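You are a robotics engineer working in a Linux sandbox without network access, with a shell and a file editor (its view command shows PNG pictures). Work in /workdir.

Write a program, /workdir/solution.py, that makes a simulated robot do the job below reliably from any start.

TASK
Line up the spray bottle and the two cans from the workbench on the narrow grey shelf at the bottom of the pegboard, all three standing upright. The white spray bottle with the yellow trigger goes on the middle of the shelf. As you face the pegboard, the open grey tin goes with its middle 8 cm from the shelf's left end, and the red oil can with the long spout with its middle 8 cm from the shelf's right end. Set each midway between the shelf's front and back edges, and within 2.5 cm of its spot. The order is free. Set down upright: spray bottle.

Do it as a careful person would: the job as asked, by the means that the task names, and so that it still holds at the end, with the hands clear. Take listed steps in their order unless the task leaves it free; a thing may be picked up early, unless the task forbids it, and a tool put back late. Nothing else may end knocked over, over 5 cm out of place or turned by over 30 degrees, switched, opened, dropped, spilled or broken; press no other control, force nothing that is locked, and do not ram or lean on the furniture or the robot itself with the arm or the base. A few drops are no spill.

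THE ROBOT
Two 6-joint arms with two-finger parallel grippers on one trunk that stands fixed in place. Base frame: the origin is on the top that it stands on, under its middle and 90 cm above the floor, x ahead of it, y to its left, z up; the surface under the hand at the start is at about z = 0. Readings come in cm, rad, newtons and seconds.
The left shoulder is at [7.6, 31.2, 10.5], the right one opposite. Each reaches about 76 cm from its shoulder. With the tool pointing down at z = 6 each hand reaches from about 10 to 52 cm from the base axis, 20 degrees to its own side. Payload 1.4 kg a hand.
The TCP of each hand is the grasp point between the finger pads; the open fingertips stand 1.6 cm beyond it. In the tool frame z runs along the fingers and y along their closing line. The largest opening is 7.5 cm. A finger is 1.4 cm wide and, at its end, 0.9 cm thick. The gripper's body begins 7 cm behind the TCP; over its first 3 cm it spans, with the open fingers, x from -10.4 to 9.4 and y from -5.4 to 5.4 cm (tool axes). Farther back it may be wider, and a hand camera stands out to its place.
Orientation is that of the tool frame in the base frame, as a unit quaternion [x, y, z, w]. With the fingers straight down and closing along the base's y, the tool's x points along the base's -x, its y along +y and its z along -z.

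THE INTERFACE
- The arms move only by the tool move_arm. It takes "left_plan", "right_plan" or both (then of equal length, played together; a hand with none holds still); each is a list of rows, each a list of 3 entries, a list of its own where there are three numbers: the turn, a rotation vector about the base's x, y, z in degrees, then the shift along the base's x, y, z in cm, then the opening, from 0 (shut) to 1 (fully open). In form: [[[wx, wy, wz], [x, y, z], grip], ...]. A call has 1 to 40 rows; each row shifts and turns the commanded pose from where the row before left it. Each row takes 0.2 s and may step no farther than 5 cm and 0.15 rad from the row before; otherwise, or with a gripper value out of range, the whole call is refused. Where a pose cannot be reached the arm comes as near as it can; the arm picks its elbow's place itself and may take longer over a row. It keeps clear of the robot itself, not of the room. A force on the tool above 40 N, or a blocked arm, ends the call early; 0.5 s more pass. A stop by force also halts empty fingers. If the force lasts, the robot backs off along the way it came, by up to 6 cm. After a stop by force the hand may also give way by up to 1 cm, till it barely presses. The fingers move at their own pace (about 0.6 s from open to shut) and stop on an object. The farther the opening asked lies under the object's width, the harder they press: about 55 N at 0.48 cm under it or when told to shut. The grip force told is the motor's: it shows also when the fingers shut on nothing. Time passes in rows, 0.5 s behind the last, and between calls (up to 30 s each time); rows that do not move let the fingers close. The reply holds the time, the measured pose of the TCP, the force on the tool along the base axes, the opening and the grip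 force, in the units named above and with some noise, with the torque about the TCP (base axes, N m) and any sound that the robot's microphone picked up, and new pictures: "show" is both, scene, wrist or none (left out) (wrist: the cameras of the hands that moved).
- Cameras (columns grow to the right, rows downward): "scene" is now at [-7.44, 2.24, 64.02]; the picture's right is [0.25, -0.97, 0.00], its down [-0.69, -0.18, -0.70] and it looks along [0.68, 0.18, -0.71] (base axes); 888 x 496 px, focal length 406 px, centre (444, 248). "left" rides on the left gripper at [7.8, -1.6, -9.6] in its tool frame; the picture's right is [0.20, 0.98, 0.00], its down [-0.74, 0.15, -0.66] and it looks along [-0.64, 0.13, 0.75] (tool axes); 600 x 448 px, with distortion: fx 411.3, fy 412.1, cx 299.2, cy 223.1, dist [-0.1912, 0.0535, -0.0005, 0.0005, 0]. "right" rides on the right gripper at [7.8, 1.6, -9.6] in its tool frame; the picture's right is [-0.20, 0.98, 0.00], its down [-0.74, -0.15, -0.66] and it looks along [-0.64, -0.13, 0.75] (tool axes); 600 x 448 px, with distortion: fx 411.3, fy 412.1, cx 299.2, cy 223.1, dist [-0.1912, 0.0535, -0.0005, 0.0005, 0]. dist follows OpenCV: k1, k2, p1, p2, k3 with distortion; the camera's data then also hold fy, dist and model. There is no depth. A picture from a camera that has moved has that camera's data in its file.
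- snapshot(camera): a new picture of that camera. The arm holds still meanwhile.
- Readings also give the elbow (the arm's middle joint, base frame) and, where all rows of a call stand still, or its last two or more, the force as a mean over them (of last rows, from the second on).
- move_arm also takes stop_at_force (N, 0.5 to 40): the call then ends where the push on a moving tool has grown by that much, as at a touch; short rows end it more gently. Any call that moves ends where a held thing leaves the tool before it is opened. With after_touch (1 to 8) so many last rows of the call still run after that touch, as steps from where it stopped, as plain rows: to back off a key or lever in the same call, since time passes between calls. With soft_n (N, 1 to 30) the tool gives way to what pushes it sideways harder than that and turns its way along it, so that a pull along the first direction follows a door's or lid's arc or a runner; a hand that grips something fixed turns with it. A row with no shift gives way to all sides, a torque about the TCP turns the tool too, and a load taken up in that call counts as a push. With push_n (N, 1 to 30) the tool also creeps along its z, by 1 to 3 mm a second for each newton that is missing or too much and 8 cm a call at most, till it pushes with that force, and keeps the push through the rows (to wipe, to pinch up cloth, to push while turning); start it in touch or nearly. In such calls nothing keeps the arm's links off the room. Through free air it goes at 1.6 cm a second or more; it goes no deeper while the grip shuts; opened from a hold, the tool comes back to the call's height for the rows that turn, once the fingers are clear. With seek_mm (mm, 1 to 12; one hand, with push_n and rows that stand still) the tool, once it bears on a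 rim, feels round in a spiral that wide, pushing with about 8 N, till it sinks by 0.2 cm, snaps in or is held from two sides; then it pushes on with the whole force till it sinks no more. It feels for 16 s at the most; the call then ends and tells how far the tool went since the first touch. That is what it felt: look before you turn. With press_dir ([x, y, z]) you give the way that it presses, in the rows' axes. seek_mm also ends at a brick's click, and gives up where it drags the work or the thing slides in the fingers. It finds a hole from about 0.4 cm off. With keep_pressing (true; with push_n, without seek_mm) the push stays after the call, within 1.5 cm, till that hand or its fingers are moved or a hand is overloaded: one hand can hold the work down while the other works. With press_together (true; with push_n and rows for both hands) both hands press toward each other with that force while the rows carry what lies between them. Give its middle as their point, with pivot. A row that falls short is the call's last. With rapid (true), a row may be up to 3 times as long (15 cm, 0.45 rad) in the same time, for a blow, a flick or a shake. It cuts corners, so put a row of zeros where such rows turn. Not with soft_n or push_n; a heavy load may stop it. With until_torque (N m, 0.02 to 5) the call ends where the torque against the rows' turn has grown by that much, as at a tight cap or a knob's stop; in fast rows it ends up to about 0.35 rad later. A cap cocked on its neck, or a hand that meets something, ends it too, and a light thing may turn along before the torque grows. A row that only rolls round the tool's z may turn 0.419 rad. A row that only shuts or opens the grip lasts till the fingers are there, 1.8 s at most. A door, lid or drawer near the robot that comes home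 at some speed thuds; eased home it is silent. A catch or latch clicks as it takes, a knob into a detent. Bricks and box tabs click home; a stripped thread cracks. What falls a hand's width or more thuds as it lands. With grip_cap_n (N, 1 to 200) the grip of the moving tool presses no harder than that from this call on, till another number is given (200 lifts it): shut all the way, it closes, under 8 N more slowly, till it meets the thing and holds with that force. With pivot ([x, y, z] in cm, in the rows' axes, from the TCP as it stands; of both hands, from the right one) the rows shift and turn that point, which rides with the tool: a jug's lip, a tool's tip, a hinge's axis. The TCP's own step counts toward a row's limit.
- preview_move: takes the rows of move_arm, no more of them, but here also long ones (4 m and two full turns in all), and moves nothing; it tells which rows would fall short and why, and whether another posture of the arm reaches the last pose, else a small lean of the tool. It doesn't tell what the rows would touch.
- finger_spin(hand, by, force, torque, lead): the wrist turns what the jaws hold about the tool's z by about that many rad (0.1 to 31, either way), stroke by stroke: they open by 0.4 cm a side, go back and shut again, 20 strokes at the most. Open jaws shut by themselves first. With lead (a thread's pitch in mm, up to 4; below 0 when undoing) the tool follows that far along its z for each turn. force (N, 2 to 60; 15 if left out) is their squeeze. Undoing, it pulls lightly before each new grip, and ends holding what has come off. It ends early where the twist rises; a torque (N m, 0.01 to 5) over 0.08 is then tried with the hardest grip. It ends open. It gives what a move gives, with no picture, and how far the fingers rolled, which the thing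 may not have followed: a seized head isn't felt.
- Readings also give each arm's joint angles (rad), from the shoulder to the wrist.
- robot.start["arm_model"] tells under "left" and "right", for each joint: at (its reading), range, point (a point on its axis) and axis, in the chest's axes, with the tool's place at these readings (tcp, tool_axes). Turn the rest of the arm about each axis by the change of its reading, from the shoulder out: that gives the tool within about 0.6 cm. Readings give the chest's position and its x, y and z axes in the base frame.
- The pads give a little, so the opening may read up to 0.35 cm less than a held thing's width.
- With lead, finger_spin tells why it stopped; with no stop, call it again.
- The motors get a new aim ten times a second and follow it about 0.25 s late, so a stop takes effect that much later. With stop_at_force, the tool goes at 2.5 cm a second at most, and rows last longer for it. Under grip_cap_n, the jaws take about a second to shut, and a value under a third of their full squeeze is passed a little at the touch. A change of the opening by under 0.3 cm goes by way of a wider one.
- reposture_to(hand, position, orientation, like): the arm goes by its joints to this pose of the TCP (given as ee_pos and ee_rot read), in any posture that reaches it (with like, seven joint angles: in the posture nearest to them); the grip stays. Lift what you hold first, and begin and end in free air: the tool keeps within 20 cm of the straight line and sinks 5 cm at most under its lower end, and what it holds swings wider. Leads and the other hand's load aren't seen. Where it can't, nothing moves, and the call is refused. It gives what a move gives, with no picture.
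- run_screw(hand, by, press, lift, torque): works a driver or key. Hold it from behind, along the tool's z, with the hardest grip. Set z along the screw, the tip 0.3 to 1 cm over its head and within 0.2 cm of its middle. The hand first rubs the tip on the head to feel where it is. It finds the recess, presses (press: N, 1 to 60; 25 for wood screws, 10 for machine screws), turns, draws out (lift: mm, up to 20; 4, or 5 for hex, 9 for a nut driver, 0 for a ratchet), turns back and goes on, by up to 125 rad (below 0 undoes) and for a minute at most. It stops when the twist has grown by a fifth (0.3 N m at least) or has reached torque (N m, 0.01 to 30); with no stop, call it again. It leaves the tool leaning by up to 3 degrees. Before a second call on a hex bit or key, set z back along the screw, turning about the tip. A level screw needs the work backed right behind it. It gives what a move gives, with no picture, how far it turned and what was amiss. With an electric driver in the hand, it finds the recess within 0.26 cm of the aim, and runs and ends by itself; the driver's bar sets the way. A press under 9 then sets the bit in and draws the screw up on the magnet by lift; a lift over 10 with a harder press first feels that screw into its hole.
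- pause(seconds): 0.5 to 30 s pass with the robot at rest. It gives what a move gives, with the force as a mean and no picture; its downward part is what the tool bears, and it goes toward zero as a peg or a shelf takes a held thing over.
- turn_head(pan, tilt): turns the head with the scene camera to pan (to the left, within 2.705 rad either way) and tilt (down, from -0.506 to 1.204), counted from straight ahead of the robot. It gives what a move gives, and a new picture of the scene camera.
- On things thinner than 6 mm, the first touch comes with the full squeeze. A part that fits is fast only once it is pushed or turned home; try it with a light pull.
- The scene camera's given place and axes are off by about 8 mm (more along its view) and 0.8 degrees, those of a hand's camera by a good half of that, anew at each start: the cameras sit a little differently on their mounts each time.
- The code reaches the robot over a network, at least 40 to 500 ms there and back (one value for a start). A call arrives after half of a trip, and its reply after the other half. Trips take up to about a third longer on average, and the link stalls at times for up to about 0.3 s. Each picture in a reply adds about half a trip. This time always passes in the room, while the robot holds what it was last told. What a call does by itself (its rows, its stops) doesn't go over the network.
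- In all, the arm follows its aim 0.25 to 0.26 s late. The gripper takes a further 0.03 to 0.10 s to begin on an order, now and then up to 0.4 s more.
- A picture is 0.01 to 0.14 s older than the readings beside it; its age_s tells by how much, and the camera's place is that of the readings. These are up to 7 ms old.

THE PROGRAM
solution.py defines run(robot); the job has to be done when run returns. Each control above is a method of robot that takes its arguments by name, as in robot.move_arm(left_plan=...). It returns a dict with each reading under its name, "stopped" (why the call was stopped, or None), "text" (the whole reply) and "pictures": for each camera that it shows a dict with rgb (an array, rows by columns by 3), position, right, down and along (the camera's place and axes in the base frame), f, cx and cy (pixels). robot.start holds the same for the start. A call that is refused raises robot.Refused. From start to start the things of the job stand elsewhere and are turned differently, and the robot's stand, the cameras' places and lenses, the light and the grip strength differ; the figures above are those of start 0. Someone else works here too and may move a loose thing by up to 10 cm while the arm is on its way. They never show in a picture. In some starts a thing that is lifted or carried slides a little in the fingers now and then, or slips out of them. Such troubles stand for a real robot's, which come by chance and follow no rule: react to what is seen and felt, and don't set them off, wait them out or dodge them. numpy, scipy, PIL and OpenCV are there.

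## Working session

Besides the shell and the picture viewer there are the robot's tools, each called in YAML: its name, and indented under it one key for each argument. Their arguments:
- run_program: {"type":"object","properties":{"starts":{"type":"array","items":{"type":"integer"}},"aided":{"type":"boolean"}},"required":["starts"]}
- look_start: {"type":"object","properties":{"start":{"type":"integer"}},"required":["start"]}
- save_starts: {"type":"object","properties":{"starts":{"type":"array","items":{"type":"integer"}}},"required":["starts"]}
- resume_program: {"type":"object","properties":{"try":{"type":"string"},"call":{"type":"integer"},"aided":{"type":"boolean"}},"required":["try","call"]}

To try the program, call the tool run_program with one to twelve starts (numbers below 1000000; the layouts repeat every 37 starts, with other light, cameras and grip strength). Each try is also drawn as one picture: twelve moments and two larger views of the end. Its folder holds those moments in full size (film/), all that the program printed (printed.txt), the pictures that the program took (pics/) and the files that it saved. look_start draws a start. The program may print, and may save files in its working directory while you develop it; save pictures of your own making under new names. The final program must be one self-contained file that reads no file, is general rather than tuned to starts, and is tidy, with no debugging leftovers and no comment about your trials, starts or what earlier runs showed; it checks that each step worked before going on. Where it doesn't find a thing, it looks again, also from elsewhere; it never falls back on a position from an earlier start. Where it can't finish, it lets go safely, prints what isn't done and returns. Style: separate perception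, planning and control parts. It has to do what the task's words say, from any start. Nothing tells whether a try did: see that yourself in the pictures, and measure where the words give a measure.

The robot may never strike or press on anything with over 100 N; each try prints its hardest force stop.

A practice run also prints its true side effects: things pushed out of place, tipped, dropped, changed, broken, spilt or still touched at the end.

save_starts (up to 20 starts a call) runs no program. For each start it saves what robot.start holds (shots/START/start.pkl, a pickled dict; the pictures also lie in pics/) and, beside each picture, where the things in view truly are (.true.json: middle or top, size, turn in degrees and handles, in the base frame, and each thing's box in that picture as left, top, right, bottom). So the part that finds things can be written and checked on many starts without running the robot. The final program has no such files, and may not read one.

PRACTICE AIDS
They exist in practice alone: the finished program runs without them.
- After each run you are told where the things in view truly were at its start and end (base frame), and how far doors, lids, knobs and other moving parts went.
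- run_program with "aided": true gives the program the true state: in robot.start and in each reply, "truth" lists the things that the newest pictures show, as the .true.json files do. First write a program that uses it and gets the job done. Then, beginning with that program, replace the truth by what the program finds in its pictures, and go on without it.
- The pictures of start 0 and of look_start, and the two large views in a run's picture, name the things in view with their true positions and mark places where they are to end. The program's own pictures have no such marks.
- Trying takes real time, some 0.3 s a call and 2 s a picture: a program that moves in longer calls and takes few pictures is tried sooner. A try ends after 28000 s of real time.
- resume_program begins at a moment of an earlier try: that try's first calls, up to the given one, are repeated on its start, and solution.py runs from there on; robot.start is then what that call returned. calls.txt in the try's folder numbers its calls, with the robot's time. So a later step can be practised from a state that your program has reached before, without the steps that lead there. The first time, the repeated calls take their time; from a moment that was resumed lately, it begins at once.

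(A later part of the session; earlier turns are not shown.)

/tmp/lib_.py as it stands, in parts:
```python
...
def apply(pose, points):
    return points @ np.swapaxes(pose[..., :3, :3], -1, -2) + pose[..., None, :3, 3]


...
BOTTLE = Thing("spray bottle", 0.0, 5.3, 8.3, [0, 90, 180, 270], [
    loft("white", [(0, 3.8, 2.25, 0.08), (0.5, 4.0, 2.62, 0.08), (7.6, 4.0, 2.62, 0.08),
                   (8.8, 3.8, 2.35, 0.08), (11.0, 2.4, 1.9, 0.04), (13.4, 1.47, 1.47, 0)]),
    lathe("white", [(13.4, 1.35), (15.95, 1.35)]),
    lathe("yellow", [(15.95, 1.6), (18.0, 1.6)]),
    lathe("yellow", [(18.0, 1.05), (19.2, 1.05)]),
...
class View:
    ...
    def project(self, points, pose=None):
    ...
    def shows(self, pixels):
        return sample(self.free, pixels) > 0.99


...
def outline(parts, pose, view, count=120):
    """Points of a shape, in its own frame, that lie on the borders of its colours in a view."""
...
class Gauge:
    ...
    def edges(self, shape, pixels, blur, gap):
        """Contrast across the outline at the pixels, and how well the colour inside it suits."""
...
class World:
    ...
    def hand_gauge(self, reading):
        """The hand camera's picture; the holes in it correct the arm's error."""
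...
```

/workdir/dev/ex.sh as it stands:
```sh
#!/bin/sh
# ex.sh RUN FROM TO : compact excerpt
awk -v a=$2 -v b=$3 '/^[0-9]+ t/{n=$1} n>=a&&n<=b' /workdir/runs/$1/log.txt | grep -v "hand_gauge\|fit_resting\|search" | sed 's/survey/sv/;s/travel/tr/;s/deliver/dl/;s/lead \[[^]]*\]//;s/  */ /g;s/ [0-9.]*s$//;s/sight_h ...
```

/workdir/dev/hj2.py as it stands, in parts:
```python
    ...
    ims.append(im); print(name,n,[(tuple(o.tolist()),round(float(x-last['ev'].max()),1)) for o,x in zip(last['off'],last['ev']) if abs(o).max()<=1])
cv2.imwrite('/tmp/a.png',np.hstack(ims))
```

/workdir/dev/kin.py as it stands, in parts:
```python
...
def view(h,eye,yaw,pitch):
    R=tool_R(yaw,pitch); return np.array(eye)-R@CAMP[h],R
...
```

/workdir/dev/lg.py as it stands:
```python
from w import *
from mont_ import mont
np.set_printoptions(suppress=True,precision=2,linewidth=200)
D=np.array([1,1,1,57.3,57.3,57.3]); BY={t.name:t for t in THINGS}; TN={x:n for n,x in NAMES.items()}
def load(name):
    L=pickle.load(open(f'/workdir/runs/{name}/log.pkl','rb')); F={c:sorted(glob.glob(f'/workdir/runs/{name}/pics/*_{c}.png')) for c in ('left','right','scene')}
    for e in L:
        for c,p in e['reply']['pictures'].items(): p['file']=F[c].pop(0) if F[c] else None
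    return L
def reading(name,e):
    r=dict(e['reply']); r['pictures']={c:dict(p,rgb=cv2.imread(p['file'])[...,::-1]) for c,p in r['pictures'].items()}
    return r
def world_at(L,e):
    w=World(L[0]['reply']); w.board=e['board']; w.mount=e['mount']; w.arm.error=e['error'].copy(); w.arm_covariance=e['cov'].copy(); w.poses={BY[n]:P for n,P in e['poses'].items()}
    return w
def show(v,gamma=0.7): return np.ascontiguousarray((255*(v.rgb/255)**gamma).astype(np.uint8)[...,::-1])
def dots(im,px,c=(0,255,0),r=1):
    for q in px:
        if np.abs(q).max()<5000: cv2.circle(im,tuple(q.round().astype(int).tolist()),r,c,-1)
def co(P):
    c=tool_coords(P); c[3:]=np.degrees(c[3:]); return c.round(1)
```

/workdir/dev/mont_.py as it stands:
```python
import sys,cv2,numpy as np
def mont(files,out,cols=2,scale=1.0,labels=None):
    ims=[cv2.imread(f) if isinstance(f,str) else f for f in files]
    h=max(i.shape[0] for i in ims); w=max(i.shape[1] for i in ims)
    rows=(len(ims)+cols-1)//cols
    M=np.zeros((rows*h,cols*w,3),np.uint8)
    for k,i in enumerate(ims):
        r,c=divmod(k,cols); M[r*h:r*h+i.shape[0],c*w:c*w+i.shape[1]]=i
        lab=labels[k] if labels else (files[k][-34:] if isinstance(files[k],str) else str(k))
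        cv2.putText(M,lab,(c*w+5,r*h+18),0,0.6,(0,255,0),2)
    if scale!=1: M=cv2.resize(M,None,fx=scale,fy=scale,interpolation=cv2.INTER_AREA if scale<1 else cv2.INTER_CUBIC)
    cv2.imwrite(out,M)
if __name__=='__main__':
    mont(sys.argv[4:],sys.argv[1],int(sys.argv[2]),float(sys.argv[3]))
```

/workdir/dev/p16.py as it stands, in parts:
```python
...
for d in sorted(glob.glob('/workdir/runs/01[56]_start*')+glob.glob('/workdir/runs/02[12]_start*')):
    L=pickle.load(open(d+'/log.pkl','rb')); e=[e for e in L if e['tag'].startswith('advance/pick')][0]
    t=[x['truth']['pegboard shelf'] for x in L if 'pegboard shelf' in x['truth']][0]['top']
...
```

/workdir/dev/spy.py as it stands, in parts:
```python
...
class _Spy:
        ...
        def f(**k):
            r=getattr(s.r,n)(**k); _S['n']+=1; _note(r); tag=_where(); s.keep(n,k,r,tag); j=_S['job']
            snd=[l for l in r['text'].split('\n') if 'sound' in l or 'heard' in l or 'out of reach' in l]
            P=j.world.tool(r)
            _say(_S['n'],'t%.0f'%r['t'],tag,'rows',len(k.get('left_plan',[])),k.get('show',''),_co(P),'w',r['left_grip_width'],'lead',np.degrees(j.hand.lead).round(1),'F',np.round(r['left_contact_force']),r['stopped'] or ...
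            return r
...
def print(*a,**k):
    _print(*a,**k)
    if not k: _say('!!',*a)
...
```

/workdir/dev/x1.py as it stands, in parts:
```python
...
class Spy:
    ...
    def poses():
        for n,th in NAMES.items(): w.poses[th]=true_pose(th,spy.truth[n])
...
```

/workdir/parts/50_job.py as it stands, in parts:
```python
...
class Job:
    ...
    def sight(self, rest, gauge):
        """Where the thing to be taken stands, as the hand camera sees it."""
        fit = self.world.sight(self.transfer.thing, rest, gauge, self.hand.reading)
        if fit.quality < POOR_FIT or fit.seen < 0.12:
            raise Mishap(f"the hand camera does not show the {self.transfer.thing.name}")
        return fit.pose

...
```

run_program:
  starts: [141,153,154,155,156,157,158,159,160,161,162,163]
  aided: true

```text
start 141: the program ran to its end; ended at 415 s after 195 calls; force stops 0; side effects: none; picture: runs/032_start141/film.png
truly, at the start (base frame, cm): degreaser spray bottle middle [28.5, 18.5, 11.2], turned 0.0 degrees; pegboard shelf top [47.7, 32.0, 25.8], turned -90.0 degrees; nut tin middle [34.4, 36.6, 3.0], turned -98.0 degrees; oil can middle [42.6, -1.3, 9.4], turned 165.0 degrees; bench scale middle [42.3, -35.0, 0.9], turned -90.0 degrees; clogged sanding disc middle [25.0, -19.5, 0.1], turned -60.0 degrees; bench scale tare button middle [33.7, -40.5, 1.9], slid to -0.0 (shut 0.0, open 0.2); socket switch middle [53.4, -40.5, 18.7], turned to -7.0 degrees (shut -7.0, open 7.0); degreaser spray bottle trigger middle [25.4, 18.5, 18.0], turned to -0.0 degrees (shut 0.0, open 20.0)
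truly, at the end (base frame, cm): degreaser spray bottle middle [47.1, 32.2, 37.0], turned 1.0 degrees; pegboard shelf top [47.7, 32.0, 25.8], turned -90.0 degrees; nut tin middle [48.0, 47.9, 28.8], turned -83.0 degrees; oil can middle [47.9, 16.1, 35.2], turned -148.0 degrees; bench scale middle [42.3, -35.0, 0.9], turned -90.0 degrees; clogged sanding disc middle [25.0, -19.5, 0.1], turned -60.0 degrees; bench scale tare button middle [33.7, -40.5, 1.9], slid to -0.0 (shut 0.0, open 0.2); degreaser spray bottle trigger middle [44.0, 32.1, 43.8], turned to -0.0 degrees (shut 0.0, open 20.0); masking tape middle [50.2, 63.8, 61.8], turned 79.0 degrees; ink pad middle [31.6, -61.0, 0.7], turned 0.0 degrees; blue backing pad middle [42.3, -32.0, 55.0], turned 30.0 degrees
truly, parts that move: bench scale tare button slides from 0 (shut) to 2 (open) mm: -0 at the start, -0 to -0 on the way, -0 at the end; socket switch turns from -7 (shut) to 7 (open) degrees: -7 at the start, -7 to -7 on the way, -7 at the end; degreaser spray bottle trigger turns from 0 (shut) to 20 (open) degrees: -0 at the start, -0 to -0 on the way, -0 at the end; second socket switch turns from -7 (shut) to 7 (open) degrees: 7 at the start, 7 to 7 on the way, 7 at the end

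start 153: the program ran to its end; ended at 332 s after 148 calls; force stops 0; side effects: none; picture: runs/032_start153/film.png
truly, at the start (base frame, cm): degreaser spray bottle middle [50.5, 12.5, 11.2], turned 0.0 degrees; pegboard shelf top [52.7, 22.0, 25.8], turned -90.0 degrees; nut tin middle [36.0, 28.8, 3.0], turned 85.0 degrees; oil can middle [51.6, 1.0, 9.4], turned 17.0 degrees; clogged sanding disc middle [30.0, -29.5, 0.1], turned -60.0 degrees; bench scale middle [47.3, -45.0, 0.9], turned -90.0 degrees; bench scale tare button middle [38.7, -50.5, 1.9], slid to -0.0 (shut 0.0, open 0.2); degreaser spray bottle trigger middle [47.4, 12.5, 18.0], turned to -0.0 degrees (shut 0.0, open 20.0); ink pad lid middle [36.6, -63.9, 0.2], turned to 180.0 degrees (shut 0.0, open 180.0); rubber stamp middle [26.8, -68.0, 3.9], turned -90.0 degrees; blue backing pad middle [47.3, -42.0, 55.0], turned 30.0 degrees; ink pad middle [36.6, -71.0, 0.7], turned 0.0 degrees
truly, at the end (base frame, cm): degreaser spray bottle middle [52.1, 22.0, 37.0], turned -6.0 degrees; pegboard shelf top [52.7, 22.0, 25.8], turned -90.0 degrees; nut tin middle [53.0, 37.9, 28.8], turned 117.0 degrees; oil can middle [52.9, 6.1, 35.2], turned 67.0 degrees; clogged sanding disc middle [30.0, -29.5, 0.1], turned -60.0 degrees; bench scale middle [47.3, -45.0, 0.9], turned -90.0 degrees; bench scale tare button middle [38.7, -50.5, 1.9], slid to -0.0 (shut 0.0, open 0.2); degreaser spray bottle trigger middle [49.1, 22.3, 43.8], turned to -0.0 degrees (shut 0.0, open 20.0); masking tape middle [55.2, 53.8, 61.8], turned 79.0 degrees
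truly, parts that move: bench scale tare button slides from 0 (shut) to 2 (open) mm: -0 at the start, -0 to -0 on the way, -0 at the end; degreaser spray bottle trigger turns from 0 (shut) to 20 (open) degrees: -0 at the start, -0 to -0 on the way, -0 at the end; ink pad lid turns from 0 (shut) to 180 (open) degrees: 180 at the start, 180 to 180 on the way, 180 at the end

start 154: the program ran to its end; ended at 415 s after 191 calls; force stops 0; side effects: none; picture: runs/032_start154/film.png
truly, at the start (base frame, cm): degreaser spray bottle middle [21.6, 18.0, 11.2], turned 0.0 degrees; pegboard shelf top [47.7, 32.0, 25.8], turned -90.0 degrees; nut tin middle [38.6, 37.2, 3.0], turned -178.0 degrees; oil can middle [32.9, -4.9, 9.4], turned -86.0 degrees; bench scale middle [42.3, -35.0, 0.9], turned -90.0 degrees; clogged sanding disc middle [25.0, -19.5, 0.1], turned -60.0 degrees; bench scale tare button middle [33.7, -40.5, 1.9], slid to -0.0 (shut 0.0, open 0.2); degreaser spray bottle trigger middle [18.5, 18.0, 18.0], turned to -0.0 degrees (shut 0.0, open 20.0); ink pad lid middle [31.6, -53.9, 0.2], turned to 180.0 degrees (shut 0.0, open 180.0); rubber stamp middle [21.8, -58.0, 3.9], turned -90.0 degrees; ink pad middle [31.6, -61.0, 0.7], turned 0.0 degrees; blue backing pad middle [42.3, -32.0, 55.0], turned 30.0 degrees
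truly, at the end (base frame, cm): degreaser spray bottle middle [47.0, 32.1, 37.0], turned 0.0 degrees; pegboard shelf top [47.7, 32.0, 25.8], turned -90.0 degrees; nut tin middle [47.6, 47.5, 28.8], turned -172.0 degrees; oil can middle [47.7, 15.9, 35.2], turned -46.0 degrees; bench scale middle [42.3, -35.0, 0.9], turned -90.0 degrees; clogged sanding disc middle [25.0, -19.5, 0.1], turned -60.0 degrees; bench scale tare button middle [33.7, -40.5, 1.9], slid to -0.0 (shut 0.0, open 0.2); degreaser spray bottle trigger middle [43.9, 32.1, 43.8], turned to -0.0 degrees (shut 0.0, open 20.0); masking tape middle [50.2, 63.8, 61.8], turned 79.0 degrees; blue backing pad middle [42.3, -32.0, 55.0], turned 30.0 degrees
truly, parts that move: bench scale tare button slides from 0 (shut) to 2 (open) mm: -0 at the start, -0 to -0 on the way, -0 at the end; degreaser spray bottle trigger turns from 0 (shut) to 20 (open) degrees: -0 at the start, -0 to -0 on the way, -0 at the end; ink pad lid turns from 0 (shut) to 180 (open) degrees: 180 at the start, 180 to 180 on the way, 180 at the end; second socket switch turns from -7 (shut) to 7 (open) degrees: 7 at the start, 7 to 7 on the way, 7 at the end

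start 155: the program ran to its end; ended at 370 s after 179 calls; force stops 0; side effects: none; picture: runs/032_start155/film.png
truly, at the start (base frame, cm): degreaser spray bottle middle [30.7, 21.0, 11.2], turned 1.0 degrees; nut tin middle [31.2, 44.8, 3.0], turned 98.0 degrees; oil can middle [42.7, 18.5, 9.4], turned 99.0 degrees; degreaser spray bottle trigger middle [27.7, 20.9, 18.0], turned to -0.0 degrees (shut 0.0, open 20.0); bench scale tare button middle [38.7, -35.5, 1.9], slid to -0.0 (shut 0.0, open 0.2); bench scale middle [47.3, -30.0, 0.9], turned -90.0 degrees; socket switch middle [58.4, -35.5, 18.7], turned to -7.0 degrees (shut -7.0, open 7.0); clogged sanding disc middle [30.0, -14.5, 0.1], turned -60.0 degrees; ink pad lid middle [36.6, -48.9, 0.2], turned to 180.0 degrees (shut 0.0, open 180.0); ink pad middle [36.6, -56.0, 0.7], turned 0.0 degrees; measuring jug middle [47.8, -69.0, 7.3], turned -120.0 degrees
truly, at the end (base frame, cm): degreaser spray bottle middle [52.1, 37.0, 37.0], turned 0.0 degrees; pegboard shelf top [52.7, 37.0, 25.8], turned -90.0 degrees; nut tin middle [52.7, 52.8, 28.8], turned 108.0 degrees; oil can middle [53.0, 21.1, 35.2], turned 75.0 degrees; bench scale tare button middle [38.7, -35.5, 1.9], slid to -0.0 (shut 0.0, open 0.2); bench scale middle [47.3, -30.0, 0.9], turned -90.0 degrees; clogged sanding disc middle [30.0, -14.5, 0.1], turned -60.0 degrees; ink pad lid middle [36.6, -48.9, 0.2], turned to 180.0 degrees (shut 0.0, open 180.0); ink pad middle [36.6, -56.0, 0.7], turned 0.0 degrees; degreaser spray bottle trigger middle [49.0, 37.0, 43.8], turned to -0.0 degrees (shut 0.0, open 20.0); measuring jug middle [47.8, -69.0, 7.3], turned -120.0 degrees; blue backing pad middle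 [47.3, -27.0, 55.0], turned 30.0 degrees
truly, parts that move: degreaser spray bottle trigger turns from 0 (shut) to 20 (open) degrees: -0 at the start, -0 to -0 on the way, -0 at the end; bench scale tare button slides from 0 (shut) to 2 (open) mm: -0 at the start, -0 to -0 on the way, -0 at the end; socket switch turns from -7 (shut) to 7 (open) degrees: -7 at the start, -7 to -7 on the way, -7 at the end; ink pad lid turns from 0 (shut) to 180 (open) degrees: 180 at the start, 180 to 180 on the way, 180 at the end

start 156: the program ran to its end; ended at 305 s after 149 calls; force stops 0; side effects: none; picture: runs/032_start156/film.png
truly, at the start (base frame, cm): degreaser spray bottle middle [36.2, 15.5, 11.2], turned 0.0 degrees; pegboard shelf top [47.7, 22.0, 25.8], turned -90.0 degrees; nut tin middle [35.5, 28.6, 3.0], turned 3.0 degrees; oil can middle [25.6, -6.8, 9.4], turned 171.0 degrees; clogged sanding disc middle [25.0, -29.5, 0.1], turned -60.0 degrees; bench scale middle [42.3, -45.0, 0.9], turned -90.0 degrees; bench scale tare button middle [33.7, -50.5, 1.9], slid to -0.0 (shut 0.0, open 0.2); degreaser spray bottle trigger middle [33.1, 15.5, 18.0], turned to -0.0 degrees (shut 0.0, open 20.0); rubber stamp middle [21.8, -68.0, 3.9], turned -90.0 degrees; blue backing pad middle [42.3, -42.0, 55.0], turned 30.0 degrees
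truly, at the end (base frame, cm): degreaser spray bottle middle [46.6, 21.9, 37.0], turned -5.0 degrees; nut tin middle [47.9, 38.1, 28.8], turned 45.0 degrees; oil can middle [47.9, 6.1, 35.2], turned -103.0 degrees; clogged sanding disc middle [25.0, -29.5, 0.1], turned -60.0 degrees; bench scale middle [42.3, -45.0, 0.9], turned -90.0 degrees; bench scale tare button middle [33.7, -50.5, 1.9], slid to -0.0 (shut 0.0, open 0.2); degreaser spray bottle trigger middle [43.6, 22.2, 43.8], turned to -0.0 degrees (shut 0.0, open 20.0); ink pad lid middle [31.6, -63.9, 0.2], turned to 180.0 degrees (shut 0.0, open 180.0); masking tape middle [50.2, 53.8, 61.8], turned 79.0 degrees
truly, parts that move: bench scale tare button slides from 0 (shut) to 2 (open) mm: -0 at the start, -0 to -0 on the way, -0 at the end; degreaser spray bottle trigger turns from 0 (shut) to 20 (open) degrees: -0 at the start, -0 to -0 on the way, -0 at the end; ink pad lid turns from 0 (shut) to 180 (open) degrees: 180 at the start, 180 to 180 on the way, 180 at the end; socket switch turns from -7 (shut) to 7 (open) degrees: -7 at the start, -7 to -7 on the way, -7 at the end; second socket switch turns from -7 (shut) to 7 (open) degrees: 7 at the start, 7 to 7 on the way, 7 at the end

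start 157: the program ran to its end; ended at 359 s after 150 calls; force stops 0; side effects: none; picture: runs/032_start157/film.png
truly, at the start (base frame, cm): degreaser spray bottle middle [36.2, 17.2, 11.2], turned 0.0 degrees; pegboard shelf top [47.7, 22.0, 25.8], turned -90.0 degrees; nut tin middle [28.8, 30.0, 3.0], turned 172.0 degrees; oil can middle [49.3, 1.4, 9.4], turned -102.0 degrees; clogged sanding disc middle [25.0, -29.5, 0.1], turned -60.0 degrees; bench scale middle [42.3, -45.0, 0.9], turned -90.0 degrees; bench scale tare button middle [33.7, -50.5, 1.9], slid to -0.0 (shut 0.0, open 0.2); degreaser spray bottle trigger middle [33.1, 17.2, 18.0], turned to -0.0 degrees (shut 0.0, open 20.0)
truly, at the end (base frame, cm): degreaser spray bottle middle [47.2, 22.0, 37.0], turned -5.0 degrees; pegboard shelf top [47.7, 22.0, 25.8], turned -90.0 degrees; nut tin middle [47.9, 38.1, 28.8], turned -139.0 degrees; oil can middle [47.9, 6.0, 35.2], turned -86.0 degrees; clogged sanding disc middle [25.0, -29.5, 0.1], turned -60.0 degrees; bench scale middle [42.3, -45.0, 0.9], turned -90.0 degrees; bench scale tare button middle [33.7, -50.5, 1.9], slid to -0.0 (shut 0.0, open 0.2); degreaser spray bottle trigger middle [44.2, 22.3, 43.8], turned to -0.0 degrees (shut 0.0, open 20.0); masking tape middle [50.2, 53.8, 61.8], turned 79.0 degrees
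truly, parts that move: bench scale tare button slides from 0 (shut) to 2 (open) mm: -0 at the start, -0 to -0 on the way, -0 at the end; degreaser spray bottle trigger turns from 0 (shut) to 20 (open) degrees: -0 at the start, -0 to -0 on the way, -0 at the end

start 158: the program ran to its end; ended at 377 s after 148 calls; force stops 0; side effects: none; picture: runs/032_start158/film.png
truly, at the start (base frame, cm): degreaser spray bottle middle [36.8, 14.0, 11.2], turned 0.0 degrees; pegboard shelf top [47.7, 27.0, 25.8], turned -90.0 degrees; nut tin middle [36.4, 30.8, 3.0], turned 92.0 degrees; oil can middle [27.6, -5.3, 9.4], turned -177.0 degrees; clogged sanding disc middle [25.0, -24.5, 0.1], turned -60.0 degrees; bench scale middle [42.3, -40.0, 0.9], turned -90.0 degrees; bench scale tare button middle [33.7, -45.5, 1.9], slid to -0.0 (shut 0.0, open 0.2); degreaser spray bottle trigger middle [33.7, 14.0, 18.0], turned to -0.0 degrees (shut 0.0, open 20.0)
truly, at the end (base frame, cm): degreaser spray bottle middle [47.2, 27.0, 37.0], turned 0.0 degrees; pegboard shelf top [47.7, 27.0, 25.8], turned -90.0 degrees; nut tin middle [47.9, 43.0, 28.8], turned 116.0 degrees; oil can middle [48.2, 10.9, 35.2], turned -99.0 degrees; clogged sanding disc middle [25.0, -24.5, 0.1], turned -60.0 degrees; bench scale middle [42.3, -40.0, 0.9], turned -90.0 degrees; bench scale tare button middle [33.7, -45.5, 1.9], slid to -0.0 (shut 0.0, open 0.2); degreaser spray bottle trigger middle [44.2, 26.9, 43.8], turned to -0.0 degrees (shut 0.0, open 20.0)
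truly, parts that move: bench scale tare button slides from 0 (shut) to 2 (open) mm: -0 at the start, -0 to -0 on the way, -0 at the end; degreaser spray bottle trigger turns from 0 (shut) to 20 (open) degrees: -0 at the start, -0 to -0 on the way, -0 at the end

start 159: the program ran to its end; ended at 369 s after 145 calls; force stops 0; side effects: none; picture: runs/032_start159/film.png
truly, at the start (base frame, cm): degreaser spray bottle middle [37.3, 19.1, 11.2], turned 0.0 degrees; nut tin middle [45.4, 35.8, 3.0], turned -173.0 degrees; oil can middle [49.8, 8.8, 9.4], turned -87.0 degrees; degreaser spray bottle trigger middle [34.2, 19.1, 18.0], turned to -0.0 degrees (shut 0.0, open 20.0); bench scale tare button middle [38.7, -35.5, 1.9], slid to -0.0 (shut 0.0, open 0.2); bench scale middle [47.3, -30.0, 0.9], turned -90.0 degrees; clogged sanding disc middle [30.0, -14.5, 0.1], turned -60.0 degrees; ink pad lid middle [36.6, -48.9, 0.2], turned to 180.0 degrees (shut 0.0, open 180.0); ink pad middle [36.6, -56.0, 0.7], turned 0.0 degrees; measuring jug middle [47.8, -69.0, 7.3], turned -120.0 degrees; blue backing pad middle [47.3, -27.0, 55.0], turned 30.0 degrees
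truly, at the end (base frame, cm): degreaser spray bottle middle [52.2, 36.8, 37.0], turned 0.0 degrees; pegboard shelf top [52.7, 37.0, 25.8], turned -90.0 degrees; nut tin middle [53.0, 53.1, 28.8], turned -161.0 degrees; oil can middle [52.9, 21.0, 35.2], turned -63.0 degrees; bench scale tare button middle [38.7, -35.5, 1.9], slid to -0.0 (shut 0.0, open 0.2); bench scale middle [47.3, -30.0, 0.9], turned -90.0 degrees; clogged sanding disc middle [30.0, -14.5, 0.1], turned -60.0 degrees; ink pad lid middle [36.6, -48.9, 0.2], turned to 180.0 degrees (shut 0.0, open 180.0); degreaser spray bottle trigger middle [49.1, 36.8, 43.8], turned to -0.0 degrees (shut 0.0, open 20.0); ink pad middle [36.6, -56.0, 0.7], turned 0.0 degrees; measuring jug middle [47.8, -69.0, 7.3], turned -120.0 degrees; blue backing pad middle [47.3, -27.0, 55.0], turned 30.0 degrees
truly, parts that move: degreaser spray bottle trigger turns from 0 (shut) to 20 (open) degrees: -0 at the start, -0 to -0 on the way, -0 at the end; bench scale tare button slides from 0 (shut) to 2 (open) mm: -0 at the start, -0 to -0 on the way, -0 at the end; ink pad lid turns from 0 (shut) to 180 (open) degrees: 180 at the start, 180 to 180 on the way, 180 at the end

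start 160: the program ran to its end; ended at 297 s after 146 calls; force stops 0; side effects: none; picture: runs/032_start160/film.png
truly, at the start (base frame, cm): degreaser spray bottle middle [44.8, 29.9, 11.2], turned 0.0 degrees; pegboard shelf top [52.7, 37.0, 25.8], turned -90.0 degrees; nut tin middle [44.1, 41.2, 3.0], turned 86.0 degrees; oil can middle [38.1, 14.9, 9.4], turned -107.0 degrees; bench scale tare button middle [38.7, -35.5, 1.9], slid to -0.0 (shut 0.0, open 0.2); bench scale middle [47.3, -30.0, 0.9], turned -90.0 degrees; clogged sanding disc middle [30.0, -14.5, 0.1], turned -60.0 degrees; ink pad lid middle [36.6, -48.9, 0.2], turned to 180.0 degrees (shut 0.0, open 180.0); ink pad middle [36.6, -56.0, 0.7], turned 0.0 degrees; degreaser spray bottle trigger middle [41.7, 29.9, 18.0], turned to -0.0 degrees (shut 0.0, open 20.0)
truly, at the end (base frame, cm): degreaser spray bottle middle [52.3, 37.0, 37.0], turned 0.0 degrees; pegboard shelf top [52.7, 37.0, 25.8], turned -90.0 degrees; nut tin middle [52.9, 52.8, 28.8], turned 91.0 degrees; oil can middle [53.0, 21.0, 35.2], turned -81.0 degrees; bench scale tare button middle [38.7, -35.5, 1.9], slid to -0.0 (shut 0.0, open 0.2); bench scale middle [47.3, -30.0, 0.9], turned -90.0 degrees; clogged sanding disc middle [30.0, -14.5, 0.1], turned -60.0 degrees; ink pad lid middle [36.6, -48.9, 0.2], turned to 180.0 degrees (shut 0.0, open 180.0); ink pad middle [36.6, -56.0, 0.7], turned 0.0 degrees; degreaser spray bottle trigger middle [49.3, 37.1, 43.8], turned to -0.0 degrees (shut 0.0, open 20.0); blue backing pad middle [47.3, -27.0, 55.0], turned 30.0 degrees
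truly, parts that move: bench scale tare button slides from 0 (shut) to 2 (open) mm: -0 at the start, -0 to -0 on the way, -0 at the end; ink pad lid turns from 0 (shut) to 180 (open) degrees: 180 at the start, 180 to 180 on the way, 180 at the end; degreaser spray bottle trigger turns from 0 (shut) to 20 (open) degrees: -0 at the start, -0 to -0 on the way, -0 at the end

start 161: the program ran to its end; ended at 448 s after 216 calls; force stops 0; side effects: none; picture: runs/032_start161/film.png
truly, at the start (base frame, cm): degreaser spray bottle middle [40.9, 28.8, 11.2], turned 0.0 degrees; pegboard shelf top [47.7, 42.0, 25.8], turned -90.0 degrees; nut tin middle [22.5, 47.7, 3.0], turned 84.0 degrees; oil can middle [23.5, 18.1, 9.4], turned -170.0 degrees; bench scale middle [42.3, -25.0, 0.9], turned -90.0 degrees; bench scale tare button middle [33.7, -30.5, 1.9], slid to -0.0 (shut 0.0, open 0.2); socket switch middle [53.4, -30.5, 18.7], turned to -7.0 degrees (shut -7.0, open 7.0); second socket switch middle [53.4, -33.5, 18.7], turned to 7.0 degrees (shut -7.0, open 7.0); clogged sanding disc middle [25.0, -9.5, 0.1], turned -60.0 degrees; degreaser spray bottle trigger middle [37.8, 28.8, 18.0], turned to -0.0 degrees (shut 0.0, open 20.0); ink pad lid middle [31.6, -43.9, 0.2], turned to 180.0 degrees (shut 0.0, open 180.0); blue backing pad middle [42.3, -22.0, 55.0], turned 30.0 degrees
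truly, at the end (base frame, cm): degreaser spray bottle middle [47.3, 42.1, 37.0], turned 9.0 degrees; pegboard shelf top [47.7, 42.0, 25.8], turned -90.0 degrees; nut tin middle [47.9, 58.1, 28.8], turned 95.0 degrees; oil can middle [48.2, 26.3, 35.2], turned -148.0 degrees; bench scale middle [42.3, -25.0, 0.9], turned -90.0 degrees; bench scale tare button middle [33.7, -30.5, 1.9], slid to -0.0 (shut 0.0, open 0.2); socket switch middle [53.4, -30.5, 18.7], turned to -7.0 degrees (shut -7.0, open 7.0); second socket switch middle [53.4, -33.5, 18.7], turned to 7.0 degrees (shut -7.0, open 7.0); clogged sanding disc middle [25.0, -9.5, 0.1], turned -60.0 degrees; degreaser spray bottle trigger middle [44.3, 41.6, 43.8], turned to -0.0 degrees (shut 0.0, open 20.0); ink pad lid middle [31.6, -43.9, 0.2], turned to 180.0 degrees (shut 0.0, open 180.0); blue backing pad middle [42.3, -22.0, 55.0], turned 30.0 degrees; spanner middle [50.8, 25.6, 57.2], turned 168.0 degrees
truly, parts that move: bench scale tare button slides from 0 (shut) to 2 (open) mm: -0 at the start, -0 to -0 on the way, -0 at the end; socket switch turns from -7 (shut) to 7 (open) degrees: -7 at the start, -7 to -7 on the way, -7 at the end; second socket switch turns from -7 (shut) to 7 (open) degrees: 7 at the start, 7 to 7 on the way, 7 at the end; degreaser spray bottle trigger turns from 0 (shut) to 20 (open) degrees: -0 at the start, -0 to -0 on the way, -0 at the end; ink pad lid turns from 0 (shut) to 180 (open) degrees: 180 at the start, 180 to 180 on the way, 180 at the end
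Looking again: the hand camera does not show the spray bottle.
Looking again: a move ended early (the arm fell short).

start 162: the program ran to its end; ended at 355 s after 177 calls; force stops 0; side effects: none; picture: runs/032_start162/film.png
truly, at the start (base frame, cm): degreaser spray bottle middle [34.6, 37.7, 11.2], turned 0.0 degrees; pegboard shelf top [47.7, 42.0, 25.8], turned -90.0 degrees; nut tin middle [27.2, 48.9, 3.0], turned 171.0 degrees; oil can middle [27.9, 18.0, 9.4], turned -86.0 degrees; bench scale middle [42.3, -25.0, 0.9], turned -90.0 degrees; degreaser spray bottle trigger middle [31.5, 37.7, 18.0], turned to -0.0 degrees (shut 0.0, open 20.0); bench scale tare button middle [33.7, -30.5, 1.9], slid to -0.0 (shut 0.0, open 0.2); clogged sanding disc middle [25.0, -9.5, 0.1], turned -60.0 degrees; ink pad lid middle [31.6, -43.9, 0.2], turned to 180.0 degrees (shut 0.0, open 180.0)
truly, at the end (base frame, cm): degreaser spray bottle middle [47.0, 42.0, 37.0], turned 9.0 degrees; pegboard shelf top [47.7, 42.0, 25.8], turned -90.0 degrees; nut tin middle [47.7, 57.9, 28.8], turned 169.0 degrees; oil can middle [47.8, 25.9, 35.2], turned -61.0 degrees; bench scale middle [42.3, -25.0, 0.9], turned -90.0 degrees; bench scale tare button middle [33.7, -30.5, 1.9], slid to -0.0 (shut 0.0, open 0.2); second socket switch middle [53.4, -33.5, 18.7], turned to 7.0 degrees (shut -7.0, open 7.0); degreaser spray bottle trigger middle [44.0, 41.5, 43.8], turned to -0.0 degrees (shut 0.0, open 20.0); clogged sanding disc middle [25.0, -9.5, 0.1], turned -60.0 degrees; ink pad lid middle [31.6, -43.9, 0.2], turned to 180.0 degrees (shut 0.0, open 180.0); blue backing pad middle [42.3, -22.0, 55.0], turned 30.0 degrees; spanner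 middle [50.8, 25.6, 57.2], turned 168.0 degrees
truly, parts that move: degreaser spray bottle trigger turns from 0 (shut) to 20 (open) degrees: -0 at the start, -0 to -0 on the way, -0 at the end; bench scale tare button slides from 0 (shut) to 2 (open) mm: -0 at the start, -0 to -0 on the way, -0 at the end; ink pad lid turns from 0 (shut) to 180 (open) degrees: 180 at the start, 180 to 180 on the way, 180 at the end; second socket switch turns from -7 (shut) to 7 (open) degrees: 7 at the start, 7 to 7 on the way, 7 at the end
Looking again: the grey tin has slid in the fingers.

start 163: the program ran to its end; ended at 355 s after 174 calls; force stops 0; side effects: none; picture: runs/032_start163/film.png
truly, at the start (base frame, cm): degreaser spray bottle middle [31.6, 34.8, 11.2], turned -1.0 degrees; nut tin middle [49.2, 38.8, 3.0], turned -8.0 degrees; oil can middle [29.0, 16.7, 9.4], turned 4.0 degrees; degreaser spray bottle trigger middle [28.6, 34.9, 18.0], turned to -0.0 degrees (shut 0.0, open 20.0); bench scale tare button middle [38.7, -35.5, 1.9], slid to -0.0 (shut 0.0, open 0.2); bench scale middle [47.3, -30.0, 0.9], turned -90.0 degrees; clogged sanding disc middle [30.0, -14.5, 0.1], turned -60.0 degrees; ink pad lid middle [36.6, -48.9, 0.2], turned to 180.0 degrees (shut 0.0, open 180.0); ink pad middle [36.6, -56.0, 0.7], turned 0.0 degrees; blue backing pad middle [47.3, -27.0, 55.0], turned 30.0 degrees
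truly, at the end (base frame, cm): degreaser spray bottle middle [52.2, 37.2, 37.0], turned 0.0 degrees; pegboard shelf top [52.7, 37.0, 25.8], turned -90.0 degrees; nut tin middle [52.6, 52.7, 28.8], turned 39.0 degrees; oil can middle [52.9, 21.2, 35.2], turned 90.0 degrees; bench scale tare button middle [38.7, -35.5, 1.9], slid to -0.0 (shut 0.0, open 0.2); bench scale middle [47.3, -30.0, 0.9], turned -90.0 degrees; clogged sanding disc middle [30.0, -14.5, 0.1], turned -60.0 degrees; ink pad lid middle [36.6, -48.9, 0.2], turned to 180.0 degrees (shut 0.0, open 180.0); ink pad middle [36.6, -56.0, 0.7], turned 0.0 degrees; degreaser spray bottle trigger middle [49.1, 37.2, 43.8], turned to -0.0 degrees (shut 0.0, open 20.0); blue backing pad middle [47.3, -27.0, 55.0], turned 30.0 degrees
truly, parts that move: degreaser spray bottle trigger turns from 0 (shut) to 20 (open) degrees: -0 at the start, -0 to -0 on the way, -0 at the end; bench scale tare button slides from 0 (shut) to 2 (open) mm: -0 at the start, -0 to -0 on the way, -0 at the end; ink pad lid turns from 0 (shut) to 180 (open) degrees: 180 at the start, 180 to 180 on the way, 180 at the end; socket switch turns from -7 (shut) to 7 (open) degrees: -7 at the start, -7 to -7 on the way, -7 at the end; second socket switch turns from -7 (shut) to 7 (open) degrees: 7 at the start, 7 to 7 on the way, 7 at the end
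```

```bash
cd /workdir/dev; python sm.py 032 | cut -c1-330; n=$(grep -n "does not show" /workdir/runs/032_start161/log.txt | head -1 | cut -d: -f1); sed -n "$((n-12)),$((n+40))p" /workdir/runs/032_start161/log.txt | sed 's/advance\///;s/  */ /g' | cut -c1-170
```

```text
# 032_start141 t415 n 196 gre [ 0.3 -0.1  0. ] spr [-0.6  0.2  0.1] oil [0.2 0.1 0.1]
    7:gre z5 p36 52:oil z10 p5 105:spr z20 p45 STG 147:spr z14 p-7
# 032_start153 t331 n 149 gre [ 0.3 -0.1  0. ] spr [-0.6  0.   0.1] oil [0.2 0.1 0.1]
    7:spr z14 p-7 60:gre z5 p36 99:oil z10 p5
# 032_start154 t415 n 192 gre [-0.1 -0.5  0. ] spr [-0.7  0.1  0.1] oil [ 0.  -0.1  0.1]
    7:gre z5 p36 49:oil z10 p15 102:spr z20 p45 STG 143:spr z14 p-7
# 032_start155 t370 n 180 gre [ 0.  -0.2  0. ] spr [-0.6  0.   0.1] oil [0.3 0.1 0.1]
    7:gre z5 p27 47:oil z10 p15 97:spr z20 p45 STG 136:spr z14 p-7
# 032_start156 t305 n 150 gre [0.2 0.1 0. ] spr [-1.1 -0.1  0.1] oil [0.2 0.1 0.1]
    7:spr z14 p-0 53:gre z5 p36 97:oil z10 p10
# 032_start157 t359 n 151 gre [0.2 0.1 0. ] spr [-0.5  0.   0.1] oil [0.2 0.  0.1]
    7:spr z14 p-0 49:gre z5 p36 100:oil z10 p10
# 032_start158 t377 n 149 gre [0.2 0.  0. ] spr [-0.5  0.   0.1] oil [ 0.5 -0.1  0.1]
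    7:spr z14 p-4 51:gre z5 p36 95:oil z10 p10 <124 ]  left hand out of reach, approached as far a>
# 032_start159 t369 n 146 gre [0.3 0.1 0. ] spr [-0.5 -0.2  0.1] oil [0.2 0.  0.1]
    7:spr z14 p-0 56:oil z10 p10 100:gre z5 p27
# 032_start160 t296 n 147 gre [ 0.2 -0.2  0. ] spr [-0.4  0.   0.1] oil [0.3 0.  0.1]
    9:spr z14 p-4 54:oil z10 p15 101:gre z5 p27
# 032_start161 t448 n 217 gre [0.2 0.1 0. ] spr [-0.4  0.1  0.1] oil [0.5 0.3 0.1]
    13:spr z14 p-7 [23 hand camera does not show the spray bottle] 32:gre z5 p30 <38 ]  left hand out of reach, approached as far a> <39 left hand out of reach, approached as far as t> <40 left hand out of reach, approached as far as t> <41 ]  left hand out of reach, approached as far a> <43 ]  left hand out of reach, approached
# 032_start162 t355 n 178 gre [ 0.  -0.1  0. ] spr [-0.7  0.   0.1] oil [ 0.1 -0.1  0.1]
    7:oil z10 p20 48:spr z14 p-0 92:gre z5 p30 128:gre z5 p30 [150 grey tin has slid in the fingers.]
# 032_start163 t355 n 175 gre [-0.1 -0.3  0. ] spr [-0.5  0.2  0.1] oil [0.2 0.2 0.1]
    9:oil z10 p15 55:gre z5 p27 101:spr z20 p45 STG 131:spr z14 p-7
 fit_resting gre q0.75 s0.03 err [ 0.13 -0.12 0.02] tilt 0.0/0 yaw -84 true [22.5, 47.7, 3.0] 0.6s
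19 t51 pick/travel rows 8 [40.9 29.3 19. 0.4 0.2 -6.4] w 7.5 lead [0. 0. 0. 0. 0. 0.] F [ 0. -1. 2.] 
20 t52 pick/watch/look rows 1 both [40.9 29.3 19. 0.4 0.1 -6.4] w 7.5 lead [0. 0. 0. 0. 0. 0.] F [ 0. -1. 2.] 
 hand_gauge holes 43 doubt [0.1 0.1 0.1 0.1 0.1 0.1] 1.0s
 fit_resting spr q0.47 s0.21 err [ 0.28 0.07 -0.06] tilt 0.0/0 yaw 1 true [40.9, 28.8, 11.2] 1.6s
 fit_resting gre q0.00 s0.00 err [ 0.12 -0.17 0.02] tilt 0.0/0 yaw -84 true [22.5, 47.7, 3.0] 0.4s
 sight spr q0.53 s0.50 err [ 0.08 -0.08 -0.08] tilt 0.1/0 yaw 0 true [40.9, 28.8, 11.2] 1.2s
21 t56 pick rows 4 [40.7 29.2 19.1 0.3 -0. -6.7] w 7.5 lead [0. 0. 0. 0. 0. 0.] F [0. 0. 1.] 
22 t58 pick rows 6 [40.6 29.1 16.6 0.2 -0.1 -6.5] w 7.5 lead [0. 0. 0. 0. 0. 0.] F [0. 1. 2.] 
23 t59 pick rows 1 wrist [40.6 29.1 16.6 0.1 -0. -6.6] w 7.5 lead [0. 0. 0. 0. 0. 0.] F [-0. -1. 2.] 
 hand_gauge holes 46 doubt [0.1 0.1 0.1 0.1 0.1 0.1] 0.2s
 sight spr q0.45 s0.55 err [ 0.1 -0.11 -0.09] tilt 0.0/0 yaw 0 true [40.9, 28.8, 11.2] 0.8s
!! Looking again: the hand camera does not show the spray bottle.
24 t62 next_transfer/survey/rise/back_out rows 7 [40.6 29. 19.1 0.2 -0.1 -7.3] w 7.5 lead [0. 0. 0. 0. 0. 0.] F [-2. 1. -1.] 
25 t65 next_transfer/survey/travel rows 8 [30.9 31.5 20.5 1.9 0. -2.1] w 7.5 lead [0. 0. 0. 0. 0. 0.] F [ 1. -1. -1.] 
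26 t66 next_transfer/survey/travel/watch/look rows 1 both [30.9 31.5 20.5 2. 0. -2.1] w 7.5 lead [0. 0. 0. 0. 0. 0.] F [ 1. 1. -1.] 
 hand_gauge holes 208 doubt [0.1 0.1 0.1 0.1 0.1 0.1] 0.1s
 fit_resting gre q0.00 s0.00 err [ 0.12 -0.17 0.02] tilt 0.0/0 yaw -84 true [22.5, 47.7, 3.0] OLD 0.1s
27 t69 next_transfer/survey/travel rows 8 [27.6 36.7 24.2 13.6 -0.2 18.3] w 7.5 lead [0. 0. 0. 0. 0. 0.] F [ 0. 1. -2.] 
28 t70 next_transfer/survey/travel/watch/look rows 1 both [27.6 36.7 24.2 13.6 -0.2 18.3] w 7.5 lead [0. 0. 0. 0. 0. 0.] F [-0. -0. -2.] 
 hand_gauge holes 167 doubt [0.1 0.1 0.1 0.1 0.1 0.1] 0.7s
 fit_resting gre q0.79 s0.22 err [ 0.13 -0.11 0.02] tilt 0.0/0 yaw -84 true [22.5, 47.7, 3.0] 0.2s
29 t74 next_transfer/survey/travel rows 8 [26.7 42.6 28. 32.9 -0. 32.3] w 7.5 lead [0. 0. 0. 0. 0. 0.] F [-0. -1. -2.] 
30 t75 next_transfer/survey/travel/watch/look rows 1 both [26.7 42.6 28. 32.9 -0. 32.3] w 7.5 lead [0. 0. 0. 0. 0. 0.] F [-0. -1. -2.] 
 hand_gauge holes 154 doubt [0.1 0.1 0.1 0.1 0.1 0.1] 0.7s
31 t78 next_transfer/survey/travel rows 8 [24.6 48.5 33.1 44.9 -0. 41.8] w 7.5 lead [0. 0. 0. 0. 0. 0.] F [-1. -2. -3.] 
32 t79 next_transfer/survey/look rows 1 both [24.6 48.5 33.1 44.9 -0.1 41.6] w 7.5 lead [0. 0. 0. 0. 0. 0.] F [ 0. -1. -2.] 
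 hand_gauge holes 103 doubt [0.1 0.1 0.1 0.1 0.1 0.1] 0.7s
 fit_resting gre q0.72 s0.40 err [-0.01 -0.18 0.02] tilt 0.0/0 yaw -84 true [22.5, 47.7, 3.0] 0.4s
== transfer grey tin cost 34 [20.9 52. 4.8 30. 0. 30. ] -> [46.2 62.4 30.6 30.4 0. 30. ]
33 t82 pick rows 2 [24.6 48.5 33.2 45. 0.1 42.1] w 4.21 lead [0. 0. 0. 0. 0. 0.] F [-0. -1. -2.] 
34 t86 pick/travel rows 8 [20.9 50.3 25.5 35.9 -0.3 33.7] w 4.21 lead [0. 0. 0. 0. 0. 0.] F [ 1. -0. 2.] 
35 t86 pick/travel/watch/look rows 1 both [20.9 50.4 25.4 36. -0.4 33.7] w 4.21 lead [0. 0. 0. 0. 0. 0.] F [1. 1. 3.] 
 hand_gauge holes 109 doubt [0.1 0.1 0.1 0.1 0.1 0.1] 0.5s
 fit_resting gre q0.00 s0.00 err [-0.01 -0.18 0.02] tilt 0.0/0 yaw -84 true [22.5, 47.7, 3.0] 0.1s
36 t90 pick/travel rows 8 [18.9 51.2 15.9 31.2 -0.1 32.2] w 4.21 lead [0. 0. 0. 0. 0. 0.] F [ 0. -1. 0.] 
37 t91 pick/travel/watch/look rows 1 both [18.9 51.2 15.9 31.1 -0.3 32.1] w 4.21 lead [0. 0. 0. 0. 0. 0.] F [-0. 0. 1.] 
 hand_gauge holes 75 doubt [0.1 0.1 0.1 0.1 0.1 0.1] 0.4s
 fit_resting gre q0.00 s0.00 err [-0.01 -0.18 0.02] tilt 0.0/0 yaw -84 true [22.5, 47.7, 3.0] 0.2s
38 t95 pick/travel rows 7 [16.4 49.9 9.3 29.7 -0.1 29.3] w 4.21 lead [0. 0. 0. 0. 0. 0.] F [-0. 1. 2.] left hand out of reach, approached as far as the arm can: row 6 (ro
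39 t96 pick/travel rows 3 [16.4 49.9 9.3 29.7 -0.1 29.3] w 4.21 lead [-0.6 -1. 2.6 -1.6 -0.9 -0.4] F [0. 0. 1.] left hand out of reach, approached as far as the arm can: 
40 t96 pick/travel rows 3 [16.4 49.9 9.3 29.7 -0.1 29.3] w 4.21 lead [-1.2 -2.1 3. -3. -1.9 -0.8] F [0. 0. 0.] left hand out of reach, approached as far as the arm can: r
41 t97 pick/travel rows 3 [16.4 49.9 9.3 29.7 -0.1 29.3] w 4.21 lead [-1.9 -3. 3. -3. -2.8 -1.1] F [ 0. -0. 2.] left hand out of reach, approached as far as the arm can: 
42 t98 pick/watch/look rows 1 both [16.4 49.9 9.3 29.7 -0.1 29.3] w 4.21 lead [-1.9 -3. 3. -3. -2.8 -1.1] F [ 0. -0. 1.] 
 hand_gauge holes 63 doubt [0.1 0.1 0.1 0.1 0.1 0.2] 0.3s
 fit_resting oil q0.68 s0.56 err [ 0.24 -0.18 -0.05] tilt 0.0/0 yaw 1 true [23.5, 18.1, 9.4] 0.2s
 fit_resting gre q0.97 s0.15 err [-0.08 -0.27 0.02] tilt 0.0/0 yaw -84 true [22.5, 47.7, 3.0] 0.3s
 sight gre q0.80 s0.59 err [-0.04 -0.07 -0.15] tilt 0.1/0 yaw -84 true [22.5, 47.7, 3.0] 0.3s
43 t101 pick rows 9 [16.5 49.9 9.1 29.7 -0.2 29.4] w 4.21 lead [-1.9 -3. 3. -3. -2.8 -1.1] F [-1. 1. 1.] left hand out of reach, approached as far as the arm can: row 3 (
44 t102 pick rows 3 [16.5 49.9 9.1 29.7 -0.2 29.4] w 4.21 lead [-2. -3. 3. -3. -3. -1.] F [0. 0. 1.] left hand out of reach, approached as far as the arm can: row 1 (row 
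45 t103 pick rows 3 [16.5 49.9 9.1 29.7 -0.2 29.4] w 4.21 lead [-2.1 -3. 3. -3. -3. -0.9] F [-1. 1. 0.] left hand out of reach, approached as far as the arm can: row 1 (r
46 t104 pick rows 3 [16.5 49.9 9.1 29.7 -0.2 29.4] w 4.21 lead [-2.2 -3. 3. -3. -3. -0.8] F [-0. 0. 1.] left hand out of reach, approached as far as the arm can: row 1 (r
47 t105 pick rows 9 [16.5 49.9 9.1 29.8 -0.2 29.4] w 4.21 lead [-2.2 -3. 3. -3. -3. -0.8] F [-1. -0. 2.] left hand out of reach, approached as far as the arm can: row 3 (
```

```bash
cd /workdir/dev; ./ex.sh 032_start161 47 75; grep -m3 "out of reach" /workdir/runs/032_start161/log.txt | cut -c100-900; cat > /tmp/t.py <<'EOF'
from lg import *
name='032_start161'; L=load(name); ims=[]
for n in (20,23):
    e=L[n]; w=world_at(L,e); g=w.hand_gauge(reading(name,e)); f=w.sight(BOTTLE,w.poses[BOTTLE],g,e['reply']); print(f.quality,f.seen,g.white)
    im=show(g.view,1); sh=outline(BOTTLE.parts,f.pose,g.view); px=g.view.project(apply(f.pose,sh.points)); c,s=g.edges(sh,px,1.6,1.6); sc=s*c**2/(c**2+.012); ok=g.view.shows(px)
    dots(im,px[ok&(sc>.5)],(0,200,0),2); dots(im,px[ok&(sc<=.5)&(s>.5)],(0,0,255),2); dots(im,px[ok&(s<=.5)],(255,0,0),2); ims.append(im)
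cv2.imwrite('/tmp/a.png',np.hstack(ims))
EOF
OMP_NUM_THREADS=1 PYTHONPATH=.:$PYTHONPATH python /tmp/t.py
```

```text
47 t105 advance/pick rows 9 [16.5 49.9 9.1 29.8 -0.2 29.4] w 4.21 F [-1. -0. 2.] left hand out of reach, approached as far as the arm can: row 3 (row 
51 t109 advance/pick rows 9 [16.5 49.9 9.1 29.8 -0.2 29.4] w 4.21 F [-1. 1. 1.] left hand out of reach, approached as far as the arm can: row 3 (row 3
55 t113 advance/pick rows 11 [16.5 49.8 9.1 29.7 -0.2 29.4] w 4.21 F [-0. 1. -0.] left hand out of reach, approached as far as the arm can: row 2 (row
59  sight gre q0.82 s0.60 err [ 0.02 -0.09 -0.16] tilt 0.2/0 yaw -84 true [22.5, 47.7, 3.0]
60 t119 advance/pick rows 12 [16.6 49.8 9.1 29.8 -0.2 29.4] w 4.21 F [ 0. -1. 0.] left hand out of reach, approached as far as the arm can: row 2 (row
64  sight gre q0.83 s0.60 err [ 0.05 -0.1 -0.16] tilt 0.3/0 yaw -84 true [22.5, 47.7, 3.0]
65 t124 advance/pick rows 12 [16.6 49.8 9.1 29.7 -0.2 29.4] w 4.21 F [0. 0. 0.] left hand out of reach, approached as far as the arm can: row 2 (row 2
69  sight gre q0.85 s0.60 err [ 0.05 -0.1 -0.15] tilt 0.4/0 yaw -84 true [22.5, 47.7, 3.0]
70 t129 advance/pick rows 16 [16.6 49.8 9.1 29.9 -0.2 29.4] w 4.21 F [ 0. -0. 1.] left hand out of reach, approached as far as the arm can: row 2 (row
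!! Looking again: a move ended early (the arm fell short).
71 t130 advance/next_transfer/sv/rise/back_out rows 5 [16.6 49.8 9.1 29.9 -0.2 29.4] w 4.21 F [-0. 0. 0.] left hand out of reach, approached as far as
75 t138 advance/next_transfer/sv/rise rows 21 [16.5 50.4 27.8 29.7 3.1 29.6] w 4.21 F [ 0. -1. -4.] 
F [-0.  1.  2.]  left hand out of reach, approached as far as the arm can: row 6 (row 6: the arm would meet the robot's body; short by 1.1 cm and 0.017 rad)
 -0.9 -0.4] F [0. 0. 1.]  left hand out of reach, approached as far as the arm can: row 1 (row 1: the arm would meet the robot's body; short by 1.1 cm and 0.017 rad)
 -1.9 -0.8] F [0. 0. 0.]  left hand out of reach, approached as far as the arm can: row 1 (row 1: the arm would meet the robot's body; short by 1.0 cm and 0.017 rad)
0.5252019929698525 0.5012345679012344 [205.17 201.13 192.56]
0.44808327105823026 0.555858310626703 [227.49 223.4  213.91]
```

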